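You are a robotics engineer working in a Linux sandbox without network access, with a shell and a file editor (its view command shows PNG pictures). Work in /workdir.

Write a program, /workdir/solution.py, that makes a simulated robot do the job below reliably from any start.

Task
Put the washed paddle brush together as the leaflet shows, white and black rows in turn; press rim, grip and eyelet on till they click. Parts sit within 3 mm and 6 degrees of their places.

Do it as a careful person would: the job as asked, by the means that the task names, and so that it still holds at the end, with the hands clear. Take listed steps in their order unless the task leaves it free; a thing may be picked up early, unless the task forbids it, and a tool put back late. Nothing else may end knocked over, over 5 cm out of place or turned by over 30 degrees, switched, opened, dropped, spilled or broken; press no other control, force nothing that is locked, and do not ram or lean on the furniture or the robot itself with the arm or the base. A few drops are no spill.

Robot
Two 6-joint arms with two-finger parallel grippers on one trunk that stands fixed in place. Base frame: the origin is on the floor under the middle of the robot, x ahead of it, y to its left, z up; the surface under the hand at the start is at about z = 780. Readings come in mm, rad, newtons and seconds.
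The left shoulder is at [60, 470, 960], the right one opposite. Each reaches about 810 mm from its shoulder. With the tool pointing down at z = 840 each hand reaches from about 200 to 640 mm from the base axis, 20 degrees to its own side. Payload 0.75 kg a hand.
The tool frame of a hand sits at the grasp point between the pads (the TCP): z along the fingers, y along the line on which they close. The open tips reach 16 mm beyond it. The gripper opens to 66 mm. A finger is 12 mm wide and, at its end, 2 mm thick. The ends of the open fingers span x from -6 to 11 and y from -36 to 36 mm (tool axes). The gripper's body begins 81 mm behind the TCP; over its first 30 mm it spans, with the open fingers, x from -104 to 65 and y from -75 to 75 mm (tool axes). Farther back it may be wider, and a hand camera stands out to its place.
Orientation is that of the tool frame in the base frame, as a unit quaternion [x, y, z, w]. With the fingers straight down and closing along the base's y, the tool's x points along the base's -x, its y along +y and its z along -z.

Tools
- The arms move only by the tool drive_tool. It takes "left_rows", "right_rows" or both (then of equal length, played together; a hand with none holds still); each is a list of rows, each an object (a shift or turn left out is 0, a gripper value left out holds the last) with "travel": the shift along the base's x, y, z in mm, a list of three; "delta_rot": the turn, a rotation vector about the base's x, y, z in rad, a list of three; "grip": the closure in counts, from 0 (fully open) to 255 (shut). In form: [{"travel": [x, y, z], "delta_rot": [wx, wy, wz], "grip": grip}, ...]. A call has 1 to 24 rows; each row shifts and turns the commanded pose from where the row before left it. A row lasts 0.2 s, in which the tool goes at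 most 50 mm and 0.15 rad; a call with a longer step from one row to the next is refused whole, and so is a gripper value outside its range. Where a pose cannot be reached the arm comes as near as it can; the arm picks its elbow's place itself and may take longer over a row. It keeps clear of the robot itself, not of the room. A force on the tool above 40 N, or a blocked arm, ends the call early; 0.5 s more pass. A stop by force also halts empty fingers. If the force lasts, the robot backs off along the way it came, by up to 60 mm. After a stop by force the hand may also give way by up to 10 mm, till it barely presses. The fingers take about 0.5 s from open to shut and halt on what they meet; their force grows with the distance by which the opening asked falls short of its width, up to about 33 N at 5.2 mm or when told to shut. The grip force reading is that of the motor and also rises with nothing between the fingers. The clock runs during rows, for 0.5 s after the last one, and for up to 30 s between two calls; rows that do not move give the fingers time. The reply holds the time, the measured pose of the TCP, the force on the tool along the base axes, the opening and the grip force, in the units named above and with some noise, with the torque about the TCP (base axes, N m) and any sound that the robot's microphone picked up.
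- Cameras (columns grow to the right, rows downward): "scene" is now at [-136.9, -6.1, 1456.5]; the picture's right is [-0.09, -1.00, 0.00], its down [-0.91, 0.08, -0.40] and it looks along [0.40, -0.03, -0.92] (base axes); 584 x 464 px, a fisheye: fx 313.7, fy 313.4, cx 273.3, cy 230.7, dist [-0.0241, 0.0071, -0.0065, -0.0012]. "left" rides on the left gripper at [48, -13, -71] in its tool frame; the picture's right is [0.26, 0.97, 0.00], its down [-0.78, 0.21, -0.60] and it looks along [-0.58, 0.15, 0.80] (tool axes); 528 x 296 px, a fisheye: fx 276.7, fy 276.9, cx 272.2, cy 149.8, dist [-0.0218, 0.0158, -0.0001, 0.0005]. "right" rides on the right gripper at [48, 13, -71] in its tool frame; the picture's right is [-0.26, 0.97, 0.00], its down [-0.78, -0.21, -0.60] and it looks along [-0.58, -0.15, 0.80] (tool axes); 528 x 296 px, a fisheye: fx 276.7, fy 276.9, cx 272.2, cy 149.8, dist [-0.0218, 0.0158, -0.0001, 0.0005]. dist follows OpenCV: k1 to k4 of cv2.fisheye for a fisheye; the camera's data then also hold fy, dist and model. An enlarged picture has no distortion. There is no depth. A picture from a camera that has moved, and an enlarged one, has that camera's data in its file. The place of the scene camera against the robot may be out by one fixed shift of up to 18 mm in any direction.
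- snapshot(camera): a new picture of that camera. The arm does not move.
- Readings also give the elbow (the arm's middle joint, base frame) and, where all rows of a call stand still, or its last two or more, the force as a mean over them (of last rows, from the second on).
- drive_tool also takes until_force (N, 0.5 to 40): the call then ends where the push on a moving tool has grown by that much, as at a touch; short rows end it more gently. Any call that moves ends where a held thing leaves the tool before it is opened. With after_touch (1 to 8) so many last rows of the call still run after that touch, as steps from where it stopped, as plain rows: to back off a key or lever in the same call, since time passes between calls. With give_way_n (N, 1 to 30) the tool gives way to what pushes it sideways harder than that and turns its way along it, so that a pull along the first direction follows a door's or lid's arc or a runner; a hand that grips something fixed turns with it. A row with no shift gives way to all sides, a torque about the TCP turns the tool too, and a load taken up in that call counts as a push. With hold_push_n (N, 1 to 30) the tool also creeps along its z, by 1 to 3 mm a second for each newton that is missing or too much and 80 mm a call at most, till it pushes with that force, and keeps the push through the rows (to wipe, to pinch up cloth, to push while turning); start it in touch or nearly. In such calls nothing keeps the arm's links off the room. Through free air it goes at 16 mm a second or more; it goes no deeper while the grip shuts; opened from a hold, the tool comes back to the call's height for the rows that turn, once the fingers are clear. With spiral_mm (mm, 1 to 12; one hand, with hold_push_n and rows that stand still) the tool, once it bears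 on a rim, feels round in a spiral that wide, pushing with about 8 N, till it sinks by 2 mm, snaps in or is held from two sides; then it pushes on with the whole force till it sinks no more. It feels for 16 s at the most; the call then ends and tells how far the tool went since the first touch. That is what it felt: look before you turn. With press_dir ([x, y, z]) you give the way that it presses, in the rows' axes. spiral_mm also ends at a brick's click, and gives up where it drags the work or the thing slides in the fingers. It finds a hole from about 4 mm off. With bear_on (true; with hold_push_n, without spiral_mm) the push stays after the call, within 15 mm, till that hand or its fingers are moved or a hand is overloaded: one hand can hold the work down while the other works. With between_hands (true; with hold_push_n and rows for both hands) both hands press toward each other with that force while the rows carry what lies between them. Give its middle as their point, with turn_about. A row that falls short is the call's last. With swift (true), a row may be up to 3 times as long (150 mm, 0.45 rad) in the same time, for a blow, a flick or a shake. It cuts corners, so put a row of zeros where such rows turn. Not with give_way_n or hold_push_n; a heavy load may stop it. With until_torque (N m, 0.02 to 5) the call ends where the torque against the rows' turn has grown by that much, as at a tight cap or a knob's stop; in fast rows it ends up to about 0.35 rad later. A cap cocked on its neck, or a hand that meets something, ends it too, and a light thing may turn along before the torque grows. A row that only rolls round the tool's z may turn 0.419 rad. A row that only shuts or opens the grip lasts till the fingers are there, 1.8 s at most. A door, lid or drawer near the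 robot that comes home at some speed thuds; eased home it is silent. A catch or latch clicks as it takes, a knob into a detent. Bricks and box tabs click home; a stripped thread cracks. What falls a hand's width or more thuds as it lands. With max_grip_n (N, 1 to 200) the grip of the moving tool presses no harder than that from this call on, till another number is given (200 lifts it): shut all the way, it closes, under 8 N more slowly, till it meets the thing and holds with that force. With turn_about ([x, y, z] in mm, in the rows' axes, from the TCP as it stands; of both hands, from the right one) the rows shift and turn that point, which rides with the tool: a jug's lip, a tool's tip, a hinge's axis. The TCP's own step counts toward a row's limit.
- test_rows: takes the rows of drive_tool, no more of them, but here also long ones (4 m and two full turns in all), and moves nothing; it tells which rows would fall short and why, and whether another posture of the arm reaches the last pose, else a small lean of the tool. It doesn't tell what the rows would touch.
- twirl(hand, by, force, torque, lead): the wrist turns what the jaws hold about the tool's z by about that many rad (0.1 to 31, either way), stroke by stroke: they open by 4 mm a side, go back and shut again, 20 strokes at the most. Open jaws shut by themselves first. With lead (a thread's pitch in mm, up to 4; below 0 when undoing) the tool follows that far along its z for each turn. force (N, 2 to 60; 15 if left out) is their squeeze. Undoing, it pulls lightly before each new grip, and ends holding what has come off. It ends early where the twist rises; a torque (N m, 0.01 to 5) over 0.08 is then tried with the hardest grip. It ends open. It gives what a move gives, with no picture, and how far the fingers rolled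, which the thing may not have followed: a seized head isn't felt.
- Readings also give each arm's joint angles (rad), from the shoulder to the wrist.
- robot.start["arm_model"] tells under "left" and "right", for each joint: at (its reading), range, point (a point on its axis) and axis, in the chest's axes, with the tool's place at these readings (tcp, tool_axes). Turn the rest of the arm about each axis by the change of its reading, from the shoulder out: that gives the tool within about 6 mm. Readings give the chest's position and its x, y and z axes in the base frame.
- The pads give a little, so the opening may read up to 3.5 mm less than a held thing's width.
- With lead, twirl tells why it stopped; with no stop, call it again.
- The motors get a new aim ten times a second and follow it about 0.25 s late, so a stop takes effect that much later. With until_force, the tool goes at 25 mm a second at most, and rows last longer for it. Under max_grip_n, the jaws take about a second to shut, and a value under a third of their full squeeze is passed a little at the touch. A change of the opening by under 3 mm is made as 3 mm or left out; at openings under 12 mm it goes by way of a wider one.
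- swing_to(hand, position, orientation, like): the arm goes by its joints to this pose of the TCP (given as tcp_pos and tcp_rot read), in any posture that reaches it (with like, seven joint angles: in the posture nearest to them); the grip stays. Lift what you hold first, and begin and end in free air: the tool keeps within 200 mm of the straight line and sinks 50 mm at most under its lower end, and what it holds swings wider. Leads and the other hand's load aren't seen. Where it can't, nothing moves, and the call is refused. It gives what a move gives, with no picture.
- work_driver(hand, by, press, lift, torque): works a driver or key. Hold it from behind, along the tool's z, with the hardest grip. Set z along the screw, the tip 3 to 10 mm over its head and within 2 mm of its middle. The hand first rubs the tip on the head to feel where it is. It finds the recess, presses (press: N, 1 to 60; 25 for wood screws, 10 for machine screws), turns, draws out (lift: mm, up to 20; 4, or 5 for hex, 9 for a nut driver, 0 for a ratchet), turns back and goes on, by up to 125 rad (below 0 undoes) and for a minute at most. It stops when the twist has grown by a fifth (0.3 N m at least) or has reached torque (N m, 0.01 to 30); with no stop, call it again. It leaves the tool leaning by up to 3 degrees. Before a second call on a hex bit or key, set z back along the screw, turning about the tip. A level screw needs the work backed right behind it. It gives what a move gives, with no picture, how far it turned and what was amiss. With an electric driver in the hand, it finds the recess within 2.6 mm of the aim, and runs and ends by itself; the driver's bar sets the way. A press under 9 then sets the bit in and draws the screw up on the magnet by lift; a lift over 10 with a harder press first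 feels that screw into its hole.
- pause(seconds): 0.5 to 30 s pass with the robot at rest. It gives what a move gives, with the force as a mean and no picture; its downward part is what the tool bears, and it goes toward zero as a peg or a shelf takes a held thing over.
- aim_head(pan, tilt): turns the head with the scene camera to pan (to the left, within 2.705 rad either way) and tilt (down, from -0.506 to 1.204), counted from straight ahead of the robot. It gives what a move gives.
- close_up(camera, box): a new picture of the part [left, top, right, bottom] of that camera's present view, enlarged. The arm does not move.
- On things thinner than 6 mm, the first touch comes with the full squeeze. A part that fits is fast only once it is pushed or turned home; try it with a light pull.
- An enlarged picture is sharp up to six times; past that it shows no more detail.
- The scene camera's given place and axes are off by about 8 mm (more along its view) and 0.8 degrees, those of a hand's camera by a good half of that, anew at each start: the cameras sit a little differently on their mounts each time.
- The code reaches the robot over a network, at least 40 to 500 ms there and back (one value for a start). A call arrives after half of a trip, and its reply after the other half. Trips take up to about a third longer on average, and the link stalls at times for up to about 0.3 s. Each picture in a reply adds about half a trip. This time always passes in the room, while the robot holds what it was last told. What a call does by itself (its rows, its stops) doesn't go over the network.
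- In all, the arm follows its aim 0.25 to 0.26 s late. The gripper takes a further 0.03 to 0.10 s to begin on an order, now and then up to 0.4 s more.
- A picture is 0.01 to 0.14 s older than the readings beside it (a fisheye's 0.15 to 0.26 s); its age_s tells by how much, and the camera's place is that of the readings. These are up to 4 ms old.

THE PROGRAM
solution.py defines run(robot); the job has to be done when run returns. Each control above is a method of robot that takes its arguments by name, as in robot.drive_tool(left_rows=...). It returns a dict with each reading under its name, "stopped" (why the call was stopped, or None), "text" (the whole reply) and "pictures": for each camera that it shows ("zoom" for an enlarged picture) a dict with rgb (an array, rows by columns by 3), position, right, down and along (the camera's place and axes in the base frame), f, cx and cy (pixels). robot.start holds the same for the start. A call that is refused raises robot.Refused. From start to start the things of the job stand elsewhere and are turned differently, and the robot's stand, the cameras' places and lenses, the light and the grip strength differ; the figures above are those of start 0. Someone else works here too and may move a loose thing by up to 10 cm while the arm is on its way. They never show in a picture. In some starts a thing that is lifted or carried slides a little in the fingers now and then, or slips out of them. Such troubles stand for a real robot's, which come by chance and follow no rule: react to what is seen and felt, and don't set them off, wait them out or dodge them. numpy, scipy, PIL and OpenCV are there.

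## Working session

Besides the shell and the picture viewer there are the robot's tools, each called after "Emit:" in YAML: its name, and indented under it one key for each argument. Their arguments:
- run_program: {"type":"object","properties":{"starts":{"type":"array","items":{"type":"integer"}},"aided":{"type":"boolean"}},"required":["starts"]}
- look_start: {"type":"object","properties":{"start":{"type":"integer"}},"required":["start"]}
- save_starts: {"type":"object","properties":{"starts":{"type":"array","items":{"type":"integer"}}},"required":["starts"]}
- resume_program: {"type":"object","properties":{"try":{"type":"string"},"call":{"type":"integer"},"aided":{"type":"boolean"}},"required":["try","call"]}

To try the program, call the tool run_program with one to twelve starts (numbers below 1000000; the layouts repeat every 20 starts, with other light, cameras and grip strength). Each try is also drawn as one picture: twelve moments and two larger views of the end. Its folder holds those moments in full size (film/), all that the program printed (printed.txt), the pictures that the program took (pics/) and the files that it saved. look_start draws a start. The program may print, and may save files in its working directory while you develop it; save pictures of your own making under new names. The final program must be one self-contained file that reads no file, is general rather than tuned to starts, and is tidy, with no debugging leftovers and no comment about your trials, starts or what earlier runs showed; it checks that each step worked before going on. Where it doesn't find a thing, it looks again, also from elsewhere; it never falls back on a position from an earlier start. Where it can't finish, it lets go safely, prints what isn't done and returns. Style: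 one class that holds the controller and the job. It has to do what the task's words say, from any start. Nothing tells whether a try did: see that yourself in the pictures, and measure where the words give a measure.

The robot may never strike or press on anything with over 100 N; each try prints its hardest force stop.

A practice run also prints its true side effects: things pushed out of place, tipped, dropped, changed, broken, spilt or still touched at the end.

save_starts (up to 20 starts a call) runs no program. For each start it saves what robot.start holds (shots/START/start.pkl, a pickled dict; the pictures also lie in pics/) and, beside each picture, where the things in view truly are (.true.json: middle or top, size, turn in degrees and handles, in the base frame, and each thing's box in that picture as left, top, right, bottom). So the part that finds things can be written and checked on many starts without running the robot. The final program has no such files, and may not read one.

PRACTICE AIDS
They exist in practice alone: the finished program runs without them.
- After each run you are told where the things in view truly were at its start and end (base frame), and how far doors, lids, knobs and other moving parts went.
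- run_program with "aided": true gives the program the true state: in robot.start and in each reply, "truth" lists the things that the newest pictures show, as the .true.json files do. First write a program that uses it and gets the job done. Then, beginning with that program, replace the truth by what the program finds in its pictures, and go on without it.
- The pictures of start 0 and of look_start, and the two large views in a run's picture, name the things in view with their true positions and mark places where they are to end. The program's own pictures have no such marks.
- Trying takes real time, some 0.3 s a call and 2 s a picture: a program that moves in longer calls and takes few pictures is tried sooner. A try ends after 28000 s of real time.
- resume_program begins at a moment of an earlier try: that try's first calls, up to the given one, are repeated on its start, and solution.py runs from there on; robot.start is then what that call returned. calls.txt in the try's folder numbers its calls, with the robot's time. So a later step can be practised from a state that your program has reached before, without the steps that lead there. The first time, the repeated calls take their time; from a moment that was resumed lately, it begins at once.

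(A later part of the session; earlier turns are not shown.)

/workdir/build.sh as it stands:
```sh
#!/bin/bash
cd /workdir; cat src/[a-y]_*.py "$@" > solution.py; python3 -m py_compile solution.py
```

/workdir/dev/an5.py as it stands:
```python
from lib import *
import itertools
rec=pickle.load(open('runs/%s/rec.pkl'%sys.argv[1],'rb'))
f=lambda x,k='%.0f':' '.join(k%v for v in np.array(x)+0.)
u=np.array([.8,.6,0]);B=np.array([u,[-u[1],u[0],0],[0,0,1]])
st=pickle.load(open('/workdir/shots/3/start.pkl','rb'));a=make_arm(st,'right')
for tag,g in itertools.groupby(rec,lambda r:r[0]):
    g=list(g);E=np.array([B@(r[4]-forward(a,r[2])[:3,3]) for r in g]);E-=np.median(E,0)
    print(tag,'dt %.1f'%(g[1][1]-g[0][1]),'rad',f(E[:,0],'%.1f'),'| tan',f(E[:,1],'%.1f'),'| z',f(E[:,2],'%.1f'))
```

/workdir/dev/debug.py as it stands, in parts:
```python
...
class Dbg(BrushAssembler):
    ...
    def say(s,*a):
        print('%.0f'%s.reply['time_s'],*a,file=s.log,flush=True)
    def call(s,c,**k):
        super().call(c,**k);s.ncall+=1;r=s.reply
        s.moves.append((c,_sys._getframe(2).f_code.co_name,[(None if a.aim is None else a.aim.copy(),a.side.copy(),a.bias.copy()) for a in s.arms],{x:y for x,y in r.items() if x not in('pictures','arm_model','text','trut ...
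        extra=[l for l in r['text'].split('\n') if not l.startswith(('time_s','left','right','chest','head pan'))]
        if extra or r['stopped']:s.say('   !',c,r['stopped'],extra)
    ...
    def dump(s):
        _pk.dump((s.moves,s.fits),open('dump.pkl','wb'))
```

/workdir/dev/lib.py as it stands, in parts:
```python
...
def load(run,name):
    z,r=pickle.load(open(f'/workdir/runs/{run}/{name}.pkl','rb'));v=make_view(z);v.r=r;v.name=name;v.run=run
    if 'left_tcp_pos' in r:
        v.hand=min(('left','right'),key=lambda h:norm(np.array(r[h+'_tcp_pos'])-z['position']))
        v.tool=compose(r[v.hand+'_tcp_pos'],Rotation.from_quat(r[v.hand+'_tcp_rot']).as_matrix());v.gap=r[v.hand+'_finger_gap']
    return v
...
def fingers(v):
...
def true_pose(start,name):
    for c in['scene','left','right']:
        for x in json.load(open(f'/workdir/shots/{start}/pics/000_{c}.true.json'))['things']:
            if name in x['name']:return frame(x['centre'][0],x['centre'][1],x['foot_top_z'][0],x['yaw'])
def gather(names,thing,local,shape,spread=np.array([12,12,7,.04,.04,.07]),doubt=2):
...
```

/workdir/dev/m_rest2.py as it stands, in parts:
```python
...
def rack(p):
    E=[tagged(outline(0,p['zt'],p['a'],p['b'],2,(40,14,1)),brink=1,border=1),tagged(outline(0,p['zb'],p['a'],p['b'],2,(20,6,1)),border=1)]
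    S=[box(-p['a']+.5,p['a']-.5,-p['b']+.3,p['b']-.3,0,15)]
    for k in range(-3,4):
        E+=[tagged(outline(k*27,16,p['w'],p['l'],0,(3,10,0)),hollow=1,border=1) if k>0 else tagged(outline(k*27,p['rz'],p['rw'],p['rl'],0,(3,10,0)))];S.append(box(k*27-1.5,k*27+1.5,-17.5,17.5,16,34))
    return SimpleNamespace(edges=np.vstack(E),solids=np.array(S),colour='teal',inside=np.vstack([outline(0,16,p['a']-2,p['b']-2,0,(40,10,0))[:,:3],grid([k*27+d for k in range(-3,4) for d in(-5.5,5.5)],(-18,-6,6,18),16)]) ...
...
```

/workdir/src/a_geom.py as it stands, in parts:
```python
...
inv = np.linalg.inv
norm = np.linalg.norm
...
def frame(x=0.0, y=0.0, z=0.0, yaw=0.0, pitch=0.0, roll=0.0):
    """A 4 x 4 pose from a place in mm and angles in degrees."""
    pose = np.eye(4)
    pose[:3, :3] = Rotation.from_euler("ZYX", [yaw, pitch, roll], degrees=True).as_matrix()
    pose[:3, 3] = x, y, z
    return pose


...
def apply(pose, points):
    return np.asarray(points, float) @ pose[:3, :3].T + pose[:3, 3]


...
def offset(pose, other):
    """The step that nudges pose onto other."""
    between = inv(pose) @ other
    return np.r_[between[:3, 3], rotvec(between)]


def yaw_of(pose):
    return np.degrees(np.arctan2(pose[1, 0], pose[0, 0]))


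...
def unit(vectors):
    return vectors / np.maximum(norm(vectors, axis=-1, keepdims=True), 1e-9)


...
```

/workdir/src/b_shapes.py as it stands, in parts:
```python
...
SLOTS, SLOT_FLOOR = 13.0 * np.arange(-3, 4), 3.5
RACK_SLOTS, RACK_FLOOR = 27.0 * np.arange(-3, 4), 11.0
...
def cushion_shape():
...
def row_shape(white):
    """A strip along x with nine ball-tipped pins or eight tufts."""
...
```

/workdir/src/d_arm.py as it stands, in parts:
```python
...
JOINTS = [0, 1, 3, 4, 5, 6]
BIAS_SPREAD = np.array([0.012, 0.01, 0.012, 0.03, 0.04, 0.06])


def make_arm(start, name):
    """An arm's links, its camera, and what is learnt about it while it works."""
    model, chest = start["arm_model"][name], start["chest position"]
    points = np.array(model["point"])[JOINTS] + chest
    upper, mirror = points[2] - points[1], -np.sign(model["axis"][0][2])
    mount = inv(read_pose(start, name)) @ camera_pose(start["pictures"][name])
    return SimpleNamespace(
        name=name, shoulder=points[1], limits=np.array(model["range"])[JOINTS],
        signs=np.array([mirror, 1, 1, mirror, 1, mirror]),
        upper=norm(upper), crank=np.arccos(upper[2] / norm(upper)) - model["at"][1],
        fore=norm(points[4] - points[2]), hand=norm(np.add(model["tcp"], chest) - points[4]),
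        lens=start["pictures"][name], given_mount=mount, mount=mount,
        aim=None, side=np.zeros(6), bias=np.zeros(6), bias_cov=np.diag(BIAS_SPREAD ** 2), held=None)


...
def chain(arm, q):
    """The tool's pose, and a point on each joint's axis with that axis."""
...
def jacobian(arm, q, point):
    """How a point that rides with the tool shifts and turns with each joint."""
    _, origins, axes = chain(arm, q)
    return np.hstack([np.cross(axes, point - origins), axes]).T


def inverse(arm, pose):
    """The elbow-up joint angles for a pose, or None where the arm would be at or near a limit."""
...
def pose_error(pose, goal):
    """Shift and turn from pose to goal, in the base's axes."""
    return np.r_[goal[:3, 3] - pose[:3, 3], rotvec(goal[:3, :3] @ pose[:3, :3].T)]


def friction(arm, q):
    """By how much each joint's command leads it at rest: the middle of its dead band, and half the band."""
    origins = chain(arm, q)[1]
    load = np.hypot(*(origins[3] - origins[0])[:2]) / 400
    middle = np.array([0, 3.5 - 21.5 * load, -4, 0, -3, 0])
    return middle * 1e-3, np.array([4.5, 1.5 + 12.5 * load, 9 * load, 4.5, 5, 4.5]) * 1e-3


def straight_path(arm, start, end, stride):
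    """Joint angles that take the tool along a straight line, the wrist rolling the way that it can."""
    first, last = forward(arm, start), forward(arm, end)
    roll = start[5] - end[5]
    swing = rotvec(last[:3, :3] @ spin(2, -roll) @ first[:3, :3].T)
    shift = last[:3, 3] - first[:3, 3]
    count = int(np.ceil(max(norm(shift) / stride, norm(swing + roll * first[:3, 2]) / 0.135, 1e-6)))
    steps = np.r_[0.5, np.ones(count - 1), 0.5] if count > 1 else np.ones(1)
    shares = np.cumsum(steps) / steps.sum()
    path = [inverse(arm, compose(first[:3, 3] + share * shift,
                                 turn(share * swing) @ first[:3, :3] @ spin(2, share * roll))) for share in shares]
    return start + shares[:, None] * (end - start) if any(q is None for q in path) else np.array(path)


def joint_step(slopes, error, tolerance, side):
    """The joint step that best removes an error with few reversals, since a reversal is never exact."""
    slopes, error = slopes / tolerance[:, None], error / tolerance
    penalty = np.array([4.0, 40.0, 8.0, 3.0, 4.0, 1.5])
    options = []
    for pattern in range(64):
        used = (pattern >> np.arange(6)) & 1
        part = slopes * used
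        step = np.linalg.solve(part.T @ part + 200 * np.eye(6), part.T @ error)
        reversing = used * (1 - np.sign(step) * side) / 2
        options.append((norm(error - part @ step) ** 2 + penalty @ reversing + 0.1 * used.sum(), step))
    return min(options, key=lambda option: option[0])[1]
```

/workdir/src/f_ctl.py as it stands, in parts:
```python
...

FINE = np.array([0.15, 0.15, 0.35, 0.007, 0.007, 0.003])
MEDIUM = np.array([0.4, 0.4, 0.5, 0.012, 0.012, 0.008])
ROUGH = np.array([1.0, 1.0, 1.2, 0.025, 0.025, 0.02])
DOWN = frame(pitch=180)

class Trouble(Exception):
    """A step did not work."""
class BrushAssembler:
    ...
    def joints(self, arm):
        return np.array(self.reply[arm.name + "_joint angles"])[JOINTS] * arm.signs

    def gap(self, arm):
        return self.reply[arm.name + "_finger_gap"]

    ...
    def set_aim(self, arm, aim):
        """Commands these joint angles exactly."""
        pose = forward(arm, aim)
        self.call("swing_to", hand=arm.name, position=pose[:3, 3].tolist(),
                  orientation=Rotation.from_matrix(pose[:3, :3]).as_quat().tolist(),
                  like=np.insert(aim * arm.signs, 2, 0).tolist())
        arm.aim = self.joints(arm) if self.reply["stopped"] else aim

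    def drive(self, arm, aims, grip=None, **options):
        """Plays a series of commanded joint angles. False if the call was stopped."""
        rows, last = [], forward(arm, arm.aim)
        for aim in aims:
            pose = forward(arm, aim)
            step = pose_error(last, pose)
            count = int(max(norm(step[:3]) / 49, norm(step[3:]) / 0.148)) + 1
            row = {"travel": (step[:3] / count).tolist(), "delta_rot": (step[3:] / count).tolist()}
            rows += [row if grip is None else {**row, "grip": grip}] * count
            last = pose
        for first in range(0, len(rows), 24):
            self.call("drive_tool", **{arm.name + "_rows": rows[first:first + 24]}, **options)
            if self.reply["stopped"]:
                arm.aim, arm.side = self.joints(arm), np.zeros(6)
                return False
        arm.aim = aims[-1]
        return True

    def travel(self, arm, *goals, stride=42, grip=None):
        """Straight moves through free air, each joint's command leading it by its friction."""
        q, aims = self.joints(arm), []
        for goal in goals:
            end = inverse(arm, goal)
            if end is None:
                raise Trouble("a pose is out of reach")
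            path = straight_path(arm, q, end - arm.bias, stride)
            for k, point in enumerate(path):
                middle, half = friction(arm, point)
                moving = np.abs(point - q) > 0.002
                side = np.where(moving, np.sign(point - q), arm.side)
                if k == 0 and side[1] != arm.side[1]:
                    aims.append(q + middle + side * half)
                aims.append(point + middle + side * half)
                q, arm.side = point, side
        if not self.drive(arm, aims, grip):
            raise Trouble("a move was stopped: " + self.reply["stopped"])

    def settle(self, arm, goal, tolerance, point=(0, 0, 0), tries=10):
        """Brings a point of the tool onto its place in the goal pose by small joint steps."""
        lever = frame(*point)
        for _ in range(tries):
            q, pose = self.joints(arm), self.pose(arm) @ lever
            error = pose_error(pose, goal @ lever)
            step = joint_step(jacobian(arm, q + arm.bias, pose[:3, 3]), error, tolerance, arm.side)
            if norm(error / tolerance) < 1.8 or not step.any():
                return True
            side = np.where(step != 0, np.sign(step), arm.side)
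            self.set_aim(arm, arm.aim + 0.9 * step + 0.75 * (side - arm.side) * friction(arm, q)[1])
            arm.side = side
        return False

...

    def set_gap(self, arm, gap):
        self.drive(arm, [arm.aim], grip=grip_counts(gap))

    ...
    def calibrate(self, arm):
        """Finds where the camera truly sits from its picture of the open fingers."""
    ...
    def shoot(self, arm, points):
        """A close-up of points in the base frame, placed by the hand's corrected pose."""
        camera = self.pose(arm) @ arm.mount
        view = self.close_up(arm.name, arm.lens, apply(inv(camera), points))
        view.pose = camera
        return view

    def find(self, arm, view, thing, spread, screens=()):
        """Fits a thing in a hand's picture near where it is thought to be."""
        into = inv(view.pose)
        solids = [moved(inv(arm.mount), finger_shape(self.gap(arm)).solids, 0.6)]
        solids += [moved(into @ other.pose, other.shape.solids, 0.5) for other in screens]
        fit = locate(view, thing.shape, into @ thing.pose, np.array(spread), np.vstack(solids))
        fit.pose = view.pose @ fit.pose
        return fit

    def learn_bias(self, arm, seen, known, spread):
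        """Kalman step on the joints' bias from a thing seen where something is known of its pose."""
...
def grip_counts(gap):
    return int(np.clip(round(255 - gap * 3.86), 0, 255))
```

Emit:
run_program:
  starts: [3]
  aided: true

```text
start 3: the program ran to its end; ended at 182 s after 184 calls; force stops 0; side effects: none; picture: runs/011_start3/film.png
truly, at the start (base frame, mm): paddle brush body middle [405.0, 46.0, 785.0], turned -103.0 degrees; pin row middle [335.0, 377.0, 803.0], turned -91.0 degrees; bristle row middle [332.0, 269.0, 802.0], turned -91.0 degrees; pin row middle [334.0, 350.0, 803.0], turned -91.0 degrees; bristle row middle [331.0, 242.0, 802.0], turned -91.0 degrees; pin row middle [333.0, 323.0, 803.0], turned -91.0 degrees; bristle row middle [331.0, 215.0, 802.0], turned -91.0 degrees; pin row middle [333.0, 296.0, 803.0], turned -91.0 degrees; slotted cushion middle [307.0, -20.0, 785.0], turned 73.0 degrees; brush rim middle [368.0, -185.0, 793.0], turned -90.0 degrees; handle grip middle [228.0, -252.0, 786.0], turned -34.0 degrees; hanging eyelet middle [283.0, -113.0, 796.0], turned -145.0 degrees; drying rack middle [333.0, 296.0, 788.0], turned -91.0 degrees; hairbrush middle [574.0, 340.0, 796.0], turned 1.0 degrees; hair clump middle [646.0, 342.0, 814.0]; hairbrush middle [563.0, 486.0, 796.0], turned 9.0 degrees
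truly, at the end (base frame, mm): paddle brush body middle [405.0, 46.0, 785.0], turned -103.0 degrees; pin row middle [335.0, 377.0, 803.0], turned -91.0 degrees; bristle row middle [332.0, 269.0, 802.0], turned -91.0 degrees; pin row middle [334.0, 350.0, 803.0], turned -91.0 degrees; bristle row middle [331.0, 242.0, 802.0], turned -91.0 degrees; pin row middle [333.0, 323.0, 803.0], turned -91.0 degrees; bristle row middle [331.0, 215.0, 802.0], turned -91.0 degrees; pin row middle [333.0, 296.0, 803.0], turned -91.0 degrees; slotted cushion middle [307.0, -20.0, 785.0], turned 73.0 degrees; brush rim middle [368.0, -185.0, 793.0], turned -90.0 degrees; handle grip middle [228.0, -252.0, 786.0], turned -34.0 degrees; hanging eyelet middle [283.0, -113.0, 796.0], turned -145.0 degrees; brush parts board middle [380.0, -185.0, 787.0], turned -90.0 degrees; brush leaflet middle [641.0, 13.0, 913.0], turned -86.0 degrees; drying rack middle [333.0, 296.0, 788.0], turned -91.0 degrees; hairbrush middle [563.0, 486.0, 796.0], turned 9.0 degrees
```

```bash
cd /workdir && python3 dev/an5.py 011_start3
```

```text
j5swing dt 1.7 rad -0.2 0.7 -0.8 0.0 0.1 0.2 -0.0 0.3 0.2 -0.3 -0.2 -0.1 | tan -0.3 -0.0 -0.1 0.1 -0.3 0.4 0.0 0.7 0.4 -0.3 0.3 -0.0 | z -0.2 -1.0 -0.9 -0.3 -0.1 -0.1 0.1 0.4 0.5 0.8 1.0 1.1
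j5rows dt 1.2 rad 0.0 0.2 -0.9 -0.0 -0.2 -0.5 -0.1 -0.4 0.2 0.1 0.4 0.2 | tan 0.4 0.0 -0.2 0.6 0.4 -0.2 -0.0 -0.0 -0.1 0.4 0.3 0.0 | z -0.3 -0.3 -0.3 -0.3 -0.2 -0.0 0.0 0.2 0.2 0.5 0.6 0.8
j4swing dt 1.7 rad -0.7 -0.4 -1.1 -0.2 0.4 0.1 0.2 0.4 -0.5 -0.0 0.3 0.0 | tan -0.1 -0.4 0.0 -0.8 0.4 -0.0 -0.8 0.2 0.0 0.2 0.5 -0.7 | z -0.8 -0.5 -0.2 -0.1 -0.1 0.1 0.1 0.1 -0.1 0.2 0.1 0.3
j4rows dt 1.2 rad 0.0 -0.0 1.1 1.2 0.6 0.4 -0.3 -0.7 0.1 -1.1 -0.3 -0.9 | tan -0.3 -0.0 0.4 -0.6 0.2 0.0 -0.1 -0.1 -0.1 0.1 0.2 0.4 | z -0.3 0.7 0.8 0.7 0.8 0.6 -0.2 -0.1 -0.0 -0.2 -0.2 0.0
j3swing dt 1.7 rad 0.0 -0.5 -1.1 1.0 0.8 0.3 0.8 -0.0 -1.2 -0.1 0.5 -0.3 | tan -0.0 0.0 -0.2 0.1 0.1 -0.1 -0.1 0.0 0.1 -0.1 0.1 -0.0 | z -0.1 0.1 -1.4 0.9 0.9 0.3 1.0 -0.3 -1.3 -0.2 0.3 -0.4
j3rows dt 1.2 rad 1.2 -0.0 1.3 0.8 0.8 0.0 -0.5 -1.1 -0.7 1.7 -0.1 -0.8 | tan 0.8 -0.3 -0.2 -0.2 -0.1 0.9 0.1 0.2 -0.2 0.0 0.3 -0.0 | z 1.1 -0.2 1.5 1.2 0.4 -0.2 -0.8 -1.4 -0.9 1.4 0.2 -1.1
j1swing dt 1.7 rad 1.1 0.1 0.5 -0.4 -0.1 0.1 0.3 -0.1 0.2 -0.6 -0.3 -0.4 | tan 0.7 0.7 -0.5 0.9 -0.1 -0.8 0.7 -0.1 -0.9 0.1 -0.3 0.4 | z 0.5 0.5 0.0 -0.1 -0.0 -0.2 -0.0 -0.1 -0.2 0.0 0.1 0.0
j1rows dt 1.2 rad 0.3 0.6 -0.3 -0.3 -0.1 0.2 0.2 -0.4 -0.2 0.2 -0.4 0.1 | tan 1.0 0.1 -0.3 -0.0 -1.0 -0.2 0.6 0.3 -0.7 1.0 -0.6 0.0 | z -0.1 0.0 0.0 0.1 0.3 0.3 -0.4 -0.2 -0.1 0.0 0.0 0.0
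j456swing dt 1.7 rad -0.4 -0.0 0.3 0.3 0.0 -0.1 -0.7 0.5 -0.3 0.3 0.1 -0.9 | tan 0.8 1.1 0.0 0.1 -0.3 1.0 -0.0 -0.0 0.8 -0.6 -0.4 -0.4 | z -0.2 0.2 0.1 0.2 -0.1 -0.2 0.0 0.0 -0.1 -0.1 0.1 -0.0
j456rows dt 1.3 rad -0.7 0.5 0.6 -2.2 -1.3 -1.5 -1.4 0.3 0.1 0.6 0.8 -0.1 | tan 0.1 -0.3 0.1 -0.0 -0.0 0.0 0.3 -0.3 0.1 -0.9 0.2 -0.3 | z 0.1 0.2 -0.2 -1.7 -1.5 -1.2 -0.6 0.1 0.2 -0.0 0.0 0.0
```

```bash
cd /workdir && cat > dev/an6.py <<'E'
from lib import *
st=pickle.load(open('/workdir/shots/3/start.pkl','rb'));a=make_arm(st,'right');print(a.limits.T)
moves,fits=pickle.load(open('runs/009_start3/dump.pkl','rb'))
X=[];Y=[]
for i,(c,who,arms,r) in enumerate(moves[:-1]):
    aim=moves[i+1][2][1][0]
    if aim is None:continue
    q=np.array(r['right_joint angles'])[JOINTS]*a.signs;J=jacobian(a,q,np.array(r['right_tcp_pos']));J[:3]/=1000
    X.append(aim-q);Y.append(J.T@np.r_[r['right_ft_force'],r['right_moment']])
X=np.array(X);Y=np.array(Y)
for j in range(6):p=np.polyfit(X[:,j],Y[:,j],1);print(j+1,p,np.corrcoef(X[:,j],Y[:,j])[0,1].round(2),X[:,j].std().round(4))
rec=pickle.load(open('runs/010_start3/rec.pkl','rb'))
X=np.array([r[2]-r[3] for r in rec]);Y=np.array([jacobian(a,r[3],r[4])[:3].T@r[5]/1000 for r in rec]);h=len(rec)//2
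for s in(slice(0,h),slice(h,None)):
  for j in(0,1,2,4):print(j+1,np.polyfit(X[s,j],Y[s,j],1),np.corrcoef(X[s,j],Y[s,j])[0,1].round(2))
import itertools
for tag,g in itertools.groupby(pickle.load(open('runs/011_start3/rec.pkl','rb')),lambda r:r[0]):
    D=np.array([r[2]-r[3] for r in g])*1e3;print(tag,D.mean(0).round(1),D.std(0).round(1))
E
python3 dev/an6.py
```

```text
[[-3.05 -1.82  0.03 -3.05 -1.83 -3.05]
 [ 3.05  1.22  3.11  3.05  2.2   3.05]]
1 [-33.6   -0.03] -0.24 0.0023
2 [-72.02  -0.98] -0.45 0.0095
3 [-103.9    -0.39] -0.5 0.0063
4 [-4.5  -0.01] -0.09 0.0024
5 [-11.68   0.58] -0.09 0.0056
6 [ 0.77 -0.  ] 0.14 0.0038
1 [-10.61  -0.02] -0.08
2 [-29.76  -0.5 ] -0.44
3 [-69.67  -0.46] -0.34
5 [-24.55  -0.06] -0.15
1 [-29.85   0.  ] -0.28
2 [-27.16  -0.32] -0.5
3 [-154.2    -0.71] -0.65
5 [-35.47  -0.  ] -0.27
j5swing [ -1.5 -25.1  -6.9  -0.3   5.3   0.4] [0.  1.6 1.7 1.6 3.1 2.4]
j5rows [ -1.5 -22.2  -8.2  -0.1   1.7  -0.2] [0.  0.8 0.6 1.7 1.6 1.8]
j4swing [ -1.5 -20.1  -6.7   3.4  -1.   -0.1] [0.  0.7 0.7 2.1 2.4 1.3]
j4rows [ -1.5 -18.5  -4.6   3.9  -2.5  -2.2] [0.  0.  2.1 1.5 2.5 2.4]
j3swing [ -1.2 -18.5   0.8  -1.6  -0.8   0.6] [0.7 0.  3.  1.  1.8 2.3]
j3rows [  0.5 -17.6   1.6  -1.2  -2.4   1.8] [0.  1.  3.7 1.9 1.5 2.6]
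j1swing [  3.1 -16.5  -7.1  -0.8  -1.5  -1.5] [1.7 0.  1.5 1.6 2.4 1.5]
j1rows [  2.3 -16.5  -7.1   0.1  -2.6  -1.1] [1.7 0.  0.9 1.8 2.2 1.9]
j456swing [  0.8 -16.5  -6.4   2.7   2.9   1.5] [0.7 0.  0.  2.4 2.5 3.1]
j456rows [  0.5 -16.5  -8.2   3.8   4.    0. ] [0.  0.  2.4 1.8 2.7 2.5]
```

```bash
cd /workdir && cp src/f_ctl.py dev/f_ctl_old.py && python3 - <<'E'
import re
p='src/d_arm.py';s=open(p).read()
s=s.replace('''BIAS_SPREAD = np.array([0.012, 0.01, 0.012, 0.03, 0.04, 0.06])
''','''BIAS_SPREAD = np.array([0.012, 0.01, 0.012, 0.03, 0.04, 0.06])
STIFFNESS = np.array([150, 150, 150, 30, 30, 30]) * 1e3

# The joints stick and slip, so each is brought to rest from one side after a short run-up (rad).
APPROACH = np.array([1, 1, 1, -1, -1, 1])
RUN_UP = np.array([6, 8, 9, 15, 18, 14]) * 1e-3
SCATTER = np.array([1.2, 1.6, 2.2, 2.0, 2.0, 2.5]) * 1e-3
''')
s=s.replace("aim=None, side=np.zeros(6), bias=","aim=None, lead=np.zeros(6), bias=")
s=s[:s.index('def friction')]+'''def command(arm, q, heading):
    """What to ask of the joints so that they get to q against their friction, or stay there for heading 0."""
    origins = chain(arm, q)[1]
    load = np.hypot(*(origins[3] - origins[0])[:2]) / 400
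    sag = np.array([0, -1.5 - 15.5 * load, -5.5, 0, -1, 0])
    friction = np.array([3.5, 4.5 + 9.2 * load, 7, 4, 5, 3.5])
    return q + (sag + heading * friction) * 1e-3


'''+s[s.index('def straight_path'):s.index('def joint_step')]+'''def joint_step(slopes, error):
    """The step of those joints that are likeliest to make an error small, given in units of its tolerance."""
    options = []
    for pattern in range(1, 64):
        used = (pattern >> np.arange(6)) & 1
        part = slopes * used
        step = np.linalg.solve(part.T @ part + 200 * np.eye(6), part.T @ error)
        options.append((norm(error - part @ step) ** 2 + 0.5 * norm(part * SCATTER) ** 2, step, used > 0))
    return min(options, key=lambda option: option[0])[1:]
'''
open(p,'w').write(s)
p='src/f_ctl.py';s=open(p).read()
s=s.replace("arm.aim, arm.side = self.joints(arm), np.zeros(6)","arm.aim = self.joints(arm)")
s=s[:s.index('    def travel')]+'''    def path_aims(self, arm, goals, stride):
        """The commands for straight moves, and the joint angles at their end."""
        q, aims = self.joints(arm), []
        for goal in goals:
            for point in straight_path(arm, q, goal, stride):
                heading = np.clip((point - q) / 0.001, -1, 1)
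                if not aims:
                    aims.append(command(arm, q, 0.8 * heading))
                aims.append(command(arm, point, heading))
                q = point
        return aims

    def solve(self, arm, pose):
        q = inverse(arm, pose)
        if q is None:
            raise Trouble("a pose is out of reach")
        return q - arm.bias

    def travel(self, arm, *poses, stride=42, grip=None):
        """Straight moves through free air."""
        if not self.drive(arm, self.path_aims(arm, [self.solve(arm, pose) for pose in poses], stride), grip):
            raise Trouble("a move was stopped: " + self.reply["stopped"])

    def come_to_rest(self, arm, goal, used=True, stride=None):
        """Runs the used joints up to the goal; with a stride, the tool first travels there."""
        now, start = self.joints(arm), goal - APPROACH * RUN_UP
        still = command(arm, now, 0)
        aims = self.path_aims(arm, [start], stride)[:-1] if stride else []
        aims += [np.where(used, command(arm, start, -APPROACH * (0.3 if stride else 1.0)), still)] * 2
        aims.append(np.where(used, command(arm, goal, APPROACH) + arm.lead, still))
        if not self.drive(arm, aims):
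            raise Trouble("a move was stopped: " + self.reply["stopped"])
        arm.lead = np.clip(arm.lead + 0.35 * used * (goal - self.joints(arm)), -0.008, 0.008)

    def settle(self, arm, goal, point, tolerance, hover=0.0, tries=12):
        """Brings a point of the tool onto its place in the goal, or so far above that the shoulder alone drops it there."""
        for attempt in range(tries + 1):
            q, pose = self.joints(arm), self.pose(arm) @ frame(*point)
            slopes, error = jacobian(arm, q + arm.bias, pose[:3, 3]), pose_error(pose, goal @ frame(*point))
            if hover:
                slant = slopes[:, 1] / slopes[2, 1] * (np.arange(6) != 2)
                slopes, error = slopes - np.outer(slant, slopes[2]), error - slant * error[2]
                error[2] += hover
            error, slopes = error / tolerance, slopes / tolerance[:, None]
            if norm(error) < 1.3 + 0.08 * attempt or attempt == tries:
                return attempt
            step, used = joint_step(slopes, error)
            self.come_to_rest(arm, q + step, used)

    def sink(self, arm, entry, depth, point):
        """Drops the tool by the shoulder alone till the point is at the entry's height, then straight on by depth."""
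        q, place = self.joints(arm), apply(self.pose(arm), point)
        slopes = jacobian(arm, q + arm.bias, place)
        shoulder = np.eye(6)[1]
        first = shoulder * (entry - place[2]) / slopes[2, 1]
        rest = np.linalg.solve(slopes, [0, 0, -depth, 0, 0, 0])
        heading = np.clip(rest / 0.003, -1, 1)
        aims = [command(arm, q + first * share, shoulder) + shoulder * arm.lead for share in (0.3, 0.65, 1, 1)]
        aims += [command(arm, q + first + rest * share, heading) for share in (0.33, 0.67, 1)]
        return self.drive(arm, aims)

    def press(self, arm, force, point):
        """Pushes straight down at a point of the tool, with the joints wound up in proportion."""
        q = self.joints(arm)
        slopes = jacobian(arm, q + arm.bias, apply(self.pose(arm), point))
        wind = -force * slopes[2] / STIFFNESS
        return self.drive(arm, [command(arm, q + wind * share, np.clip(wind / 0.01, -1, 1))
                                for share in (0.2, 0.4, 0.6, 0.8, 1, 1)])

    def relax(self, arm):
        self.drive(arm, [command(arm, self.joints(arm), 0)] * 2)

'''+s[s.index('    def set_gap'):]
s=s.replace('''FINE = np.array([0.15, 0.15, 0.35, 0.007, 0.007, 0.003])
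MEDIUM = np.array([0.4, 0.4, 0.5, 0.012, 0.012, 0.008])
ROUGH = np.array([1.0, 1.0, 1.2, 0.025, 0.025, 0.02])
''','''FINE = np.array([0.2, 0.2, 1.0, 0.016, 0.016, 0.006])
MEDIUM = np.array([0.7, 0.7, 0.7, 0.025, 0.025, 0.015])
''')
open(p,'w').write(s)
p='dev/debug.py';s=open(p).read()
s=s.replace("a.side.copy()","a.lead.copy()")
s=s[:s.index('    def settle')]+'''    def settle(s,arm,goal,point,tol,hover=0.,**k):
        n=super().settle(arm,goal,point,tol,hover,**k);P=s.pose(arm)@frame(*point);e=pose_error(P,goal@frame(*point))
        if hover:J=jacobian(arm,s.joints(arm),P[:3,3])[:,1];z=e[2];e=e-J/J[2]*z;e[2]=z
        s.say('   settle',n,np.r_[e[:3],np.degrees(e[3:])],'lead',(arm.lead*1e3).round());return n
'''+s[s.index('    def find'):]
open(p,'w').write(s)
p='src/b_shapes.py';s=open(p).read()
s+='''

def squashed(shape, scale):
    """The shape made narrower, as rubber is between the fingers."""
    return SimpleNamespace(**{**vars(shape), "edges": shape.edges * [1, scale, 1, 1, 1, 1, 1, 1],
                              "solids": shape.solids / [1, scale, 1, 1]})
'''
open(p,'w').write(s)
E
cat > dev/exp1.py <<'E'

def truth_things(b):
    out={}
    for t in b.robot.start['truth']+b.seen_truth:
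        T=frame(t['centre'][0],t['centre'][1],t['foot_top_z'][0],t['yaw']) if 'foot_top_z' in t else None
        for key,name,shape,loc in(('brush body','body',body_shape,frame(60.5)),('cushion','cushion',cushion_shape,frame()),('brush rim','rim',rim_shape,frame()),('handle grip','grip',grip_shape,frame()),('eyelet','eyelet',eyelet_shape,frame()),('drying rack','rack',rack_shape,frame())):
            if key in t['name']:out[name]=SimpleNamespace(name=name,shape=shape(),pose=T@loc)
    return out
WIDE=[10,10,7,.04,.04,.07];NEAR=[2,2,2,.015,.015,.015];TIGHT=[.6,.6,.6,.006,.006,.006];TIP=(0,0,16)
def up(T,z):return frame(z=z)@T
def level(T,z=None):return frame(T[0,3],T[1,3],T[2,3] if z is None else z,yaw_of(T))
def grasp(yaw,x,z,lean):return frame(yaw=yaw)@frame(-x,0,z+4*abs(np.sin(np.radians(lean))))@DOWN@frame(pitch=lean)@frame(z=-16)
def fmt(o):return np.r_[o[:3],np.degrees(o[3:])]
class Exp(Dbg):
    def cost(s,arm,T):
        q=inverse(arm,T)
        return 99 if q is None or inverse(arm,up(T,40)) is None else -q[2]+5*max(0,abs(q[5])-2.8)
    def best(s,arm,T,x,z,lean=0,yaws=(0,180)):
        return min([grasp(f,x,z,lean) for f in yaws],key=lambda g:s.cost(arm,T@g)+.01*abs(inverse(arm,T@g)[5]) if s.cost(arm,T@g)<99 else 99)
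    def sight(s,arm,thing,spread,screens=(),flat=None,near=None,v=None):
        P=apply(thing.pose,thing.shape.edges[:,:3])
        if near is not None:P=P[norm((P-s.pose(arm)[:3,3])[:,:2],axis=1)<near]
        m=spread[0];v=v or s.shoot(arm,np.vstack([P+d for d in([m,m,0],[-m,m,0],[m,-m,0],[-m,-m,0])]))
        f=s.find(arm,v,thing,spread,screens);T=f.pose
        if flat is not None:
            T=s.learn_bias(arm,T,level(thing.pose,flat),[12,12,2,.005,.005,.03]);s.say('   bias',np.degrees(arm.bias))
        thing.pose=T;return v
    def held(s,arm,thing,spread,v=None):
        H=s.pose(arm);thing.pose=H@thing.inhand
        if v is None:v=s.shoot(arm,apply(thing.pose,thing.shape.edges[:,:3]))
        f=s.find(arm,v,thing,spread);thing.pose=f.pose;thing.inhand=inv(H)@f.pose
        s.say('   inhand',fmt(offset(thing.nominal,thing.inhand)),'gap',s.gap(arm))
    def lifted(s,arm,T,z):
        T=up(T,max(0,z-T[2,3]))
        while inverse(arm,T) is None and T[2,3]<1100:T=frame(*(unit((arm.shoulder-T[:3,3])*[1,1,0])*8+[0,0,.5]))@T
        return T
    def goto(s,arm,T,grip=None):
        H=s.pose(arm);s.travel(arm,*([s.lifted(arm,H,865)] if H[2,3]<855 else []),s.lifted(arm,up(T,8),865),T,grip=grip)
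    def pick(s,arm,thing,G,gap,flat,ref=None,loc=np.eye(4),screens=(),near=None):
        ref=ref or thing;s.say('PICK',thing.name)
        s.goto(arm,s.lifted(arm,up(ref.pose@loc@G,50),0),grip_counts(max(gap,50)));s.sight(arm,ref,WIDE,screens,flat)
        s.travel(arm,up(ref.pose@loc@G,thing.shape.size[3]+6),grip=grip_counts(gap),stride=15);s.sight(arm,ref,NEAR,screens)
        T=ref.pose@loc@G
        s.come_to_rest(arm,s.solve(arm,up(T,.5)),stride=8);s.settle(arm,T,TIP,MEDIUM)
        v=s.sight(arm,ref,TIGHT,screens,near=near)
        if ref is not thing:thing.pose=ref.pose@loc;s.sight(arm,thing,[1,1,.5,.02,.02,.02],[ref]);s.say('   in slot',fmt(offset(ref.pose@loc,thing.pose)))
        H=s.pose(arm);s.drive(arm,[command(arm,s.joints(arm),0)],grip=255);s.say('closed',s.gap(arm),s.reply[arm.name+'_grasp_force'],pose_error(H,s.pose(arm))[:3])
        if thing.name=='cushion':thing.shape=squashed(thing.shape,(s.gap(arm)+.4)/50.6)
        thing.nominal=inv(G);thing.inhand=inv(H)@thing.pose
        H=s.pose(arm);s.travel(arm,up(H,10),stride=4);s.say('lift10',pose_error(H,s.pose(arm))[:3]);s.travel(arm,up(H,40),stride=15)
        s.held(arm,thing,[1.5,1.5,1,.03,.03,.02])
    def insert(s,arm,thing,ref,loc,depth,flat,screens=(),near=None):
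        def goal(h):return up(ref.pose@loc,depth+h)@inv(thing.inhand)
        def look(sp,flat=None,both=True):
            thing.pose=s.pose(arm)@thing.inhand;v=s.sight(arm,ref,sp,[thing,*screens],flat,near if flat is None else None)
            if both:s.held(arm,thing,TIGHT,v)
        def at(tag):s.say(tag,fmt(offset(ref.pose@loc,s.pose(arm)@thing.inhand)),s.reply[arm.name+'_ft_force'])
        s.say('INSERT',thing.name)
        s.goto(arm,s.lifted(arm,up(ref.pose@loc,depth+45)@frame(yaw=0)@inv(thing.inhand),0));look(WIDE,flat,False)
        pt=thing.inhand[:3,3]
        s.travel(arm,goal(20),stride=12);look(NEAR,None,False)
        s.come_to_rest(arm,s.solve(arm,goal(5)),stride=8);look(NEAR)
        s.settle(arm,goal(-.5),pt,FINE*[2,2,1,1,1,2],3.5);look(TIGHT)
        s.settle(arm,goal(-.5),pt,FINE,3.5);at('hover')
        s.sink(arm,(ref.pose@loc)[2,3]+depth-1.5,depth+2,pt);at('sunk');look(TIGHT);at('seen')
    def put(s,arm,thing,T,gap):
        s.say('PUT',thing.name);goal=T@inv(thing.inhand);s.goto(arm,up(goal,25));s.come_to_rest(arm,s.solve(arm,up(goal,3)),stride=8);s.sink(arm,T[2,3]+1,4,thing.inhand[:3,3])
        thing.pose=s.pose(arm)@thing.inhand;s.say('put',fmt(offset(T,thing.pose)),s.reply[arm.name+'_ft_force']);s.release(arm,gap);s.sight(arm,thing,NEAR)
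    def release(s,arm,gap):
        H=s.pose(arm);s.drive(arm,[command(arm,s.joints(arm),0)]);s.set_gap(arm,gap);s.say('open',s.gap(arm),pose_error(H,s.pose(arm))[:3]);H=s.pose(arm);s.travel(arm,up(H,14),stride=4);s.say('lift14',pose_error(H,s.pose(arm))[:3]);s.travel(arm,up(H,40),stride=15)
    def park(s,arm):
        T=frame(280,np.sign(arm.shoulder[1])*450,1000)@DOWN
        if arm.aim is None:s.set_aim(arm,inverse(arm,T))
        else:s.goto(arm,T)
    def orbit(s,arm,things,centre,tag,n=8,h=(35,55)):
        for k in range(n):
            for lean in((25,0,-15)[k%3],0,25,-25):
                T=centre@grasp(360/n*k+10,12,h[k%2],lean)
                if s.cost(arm,T)<99 and abs(inverse(arm,T)[5])<2.9:break
            else:continue
            s.travel(arm,T);s.say('ORBIT',tag,k,lean);v=None
            for t in things:v=s.sight(arm,t,[4,4,4,.03,.03,.03],[o for o in things if o is not t],v=v)
    def begin(b):
        L,R=b.arms;b.park(L);b.park(R);b.seen_truth=b.robot.snapshot(camera='scene')['truth'];b.things=truth_things(b)
        for a in b.arms:b.say('cal',b.calibrate(a),a.mount[:3,3])
        return b.things
E
cat > dev/exp3.py <<'E'
def run(robot):
    b=Exp(robot);L,R=b.arms
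    try:
        T=b.begin();body,cu,rack=T['body'],T['cushion'],T['rack']
        G=b.best(R,cu.pose,8,4.5,15);b.pick(R,cu,G,66,780)
        loc=min([frame(z=4,yaw=f) for f in(0,180)],key=lambda l:b.cost(R,body.pose@l@G))
        b.insert(R,cu,body,loc,3,780);b.release(R,66);cu.shape=cushion_shape();cu.pose=body.pose@frame(z=4);b.sight(R,cu,NEAR);b.sight(R,body,NEAR,[cu]);b.say('seat',fmt(offset(body.pose,cu.pose)))
        b.park(R)
        G=frame(-72)@b.best(L,body.pose@frame(-72),0,2,10);b.pick(L,body,G,50,780,screens=[cu])
        b.put(L,body,frame(390,130,780,140),50);cu.pose=body.pose@frame(z=4)
        b.orbit(L,[body,cu],body.pose,'cush',9)
        rows=[SimpleNamespace(name='row%d'%k,shape=row_shape(k<4),loc=frame(x,0,RACK_FLOOR,90)) for k,x in enumerate(RACK_SLOTS)]
        done=[]
        for k,sl,ends in((0,0,0),(1,2,1),(4,1,1),(5,3,0)):
            r=rows[k];G=b.best(L,rack.pose@r.loc,0 if ends else -6,12,15,(90,-90) if ends else(0,180))
            b.pick(L,r,G,46 if ends else 14,780,rack,r.loc)
            loc=min([frame(SLOTS[sl],0,SLOT_FLOOR,f) for f in(90,-90)],key=lambda l:b.cost(L,cu.pose@l@G))
            b.insert(L,r,cu,loc,6.5,784,done);b.release(L,46 if ends else 10);done.append(r);b.sight(L,cu,NEAR,done);r.pose=cu.pose@loc;b.sight(L,r,NEAR,[cu])
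    except Exception: b.say(_tb.format_exc());print(_tb.format_exc()[-600:])
    b.dump()
E
./build.sh dev/debug.py dev/exp1.py dev/exp3.py
```

```text
(no output)
```

```bash
cd /workdir && sed -i 's/frame(390,130,780,140)/frame(390,105,780,-150)/' dev/exp3.py && ./build.sh dev/debug.py dev/exp1.py dev/exp3.py
```

```text
(no output)
```

Emit:
run_program:
  starts: [3]
  aided: true

```text
start 3: the program ran to its end; ended at 412 s after 307 calls; force stops 0; side effects: none; picture: runs/012_start3/film.png
truly, at the start (base frame, mm): paddle brush body middle [405.0, 46.0, 785.0], turned -103.0 degrees; pin row middle [335.0, 377.0, 803.0], turned -91.0 degrees; bristle row middle [332.0, 269.0, 802.0], turned -91.0 degrees; pin row middle [334.0, 350.0, 803.0], turned -91.0 degrees; bristle row middle [331.0, 242.0, 802.0], turned -91.0 degrees; pin row middle [333.0, 323.0, 803.0], turned -91.0 degrees; bristle row middle [331.0, 215.0, 802.0], turned -91.0 degrees; pin row middle [333.0, 296.0, 803.0], turned -91.0 degrees; slotted cushion middle [307.0, -20.0, 785.0], turned 73.0 degrees; brush rim middle [368.0, -185.0, 793.0], turned -90.0 degrees; handle grip middle [228.0, -252.0, 786.0], turned -34.0 degrees; hanging eyelet middle [283.0, -113.0, 796.0], turned -145.0 degrees; drying rack middle [333.0, 296.0, 788.0], turned -91.0 degrees; hairbrush middle [574.0, 340.0, 796.0], turned 1.0 degrees; hair clump middle [646.0, 342.0, 814.0]; hairbrush middle [563.0, 486.0, 796.0], turned 9.0 degrees
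truly, at the end (base frame, mm): paddle brush body middle [274.0, -431.0, 764.0], turned 37.0 degrees; pin row middle [384.0, 108.0, 791.0], turned -149.0 degrees; bristle row middle [338.0, 94.0, 790.0], turned 97.0 degrees; pin row middle [353.0, 91.0, 782.0], turned -159.0 degrees; bristle row middle [288.0, 78.0, 800.0], turned 31.0 degrees; pin row middle [331.0, 322.0, 803.0], turned -89.0 degrees; bristle row middle [332.0, 214.0, 802.0], turned -90.0 degrees; pin row middle [331.0, 295.0, 803.0], turned -89.0 degrees; slotted cushion middle [288.0, 71.0, 785.0], turned 73.0 degrees; brush rim middle [368.0, -185.0, 793.0], turned -90.0 degrees; handle grip middle [228.0, -252.0, 786.0], turned -34.0 degrees; hanging eyelet middle [283.0, -113.0, 796.0], turned -145.0 degrees; drying rack middle [332.0, 294.0, 788.0], turned -90.0 degrees; brush parts board middle [380.0, -185.0, 787.0], turned -90.0 degrees; tail comb middle [245.0, -570.0, 759.0], turned -82.0 degrees; brush leaflet middle [641.0, 13.0, 913.0], turned -86.0 degrees
```

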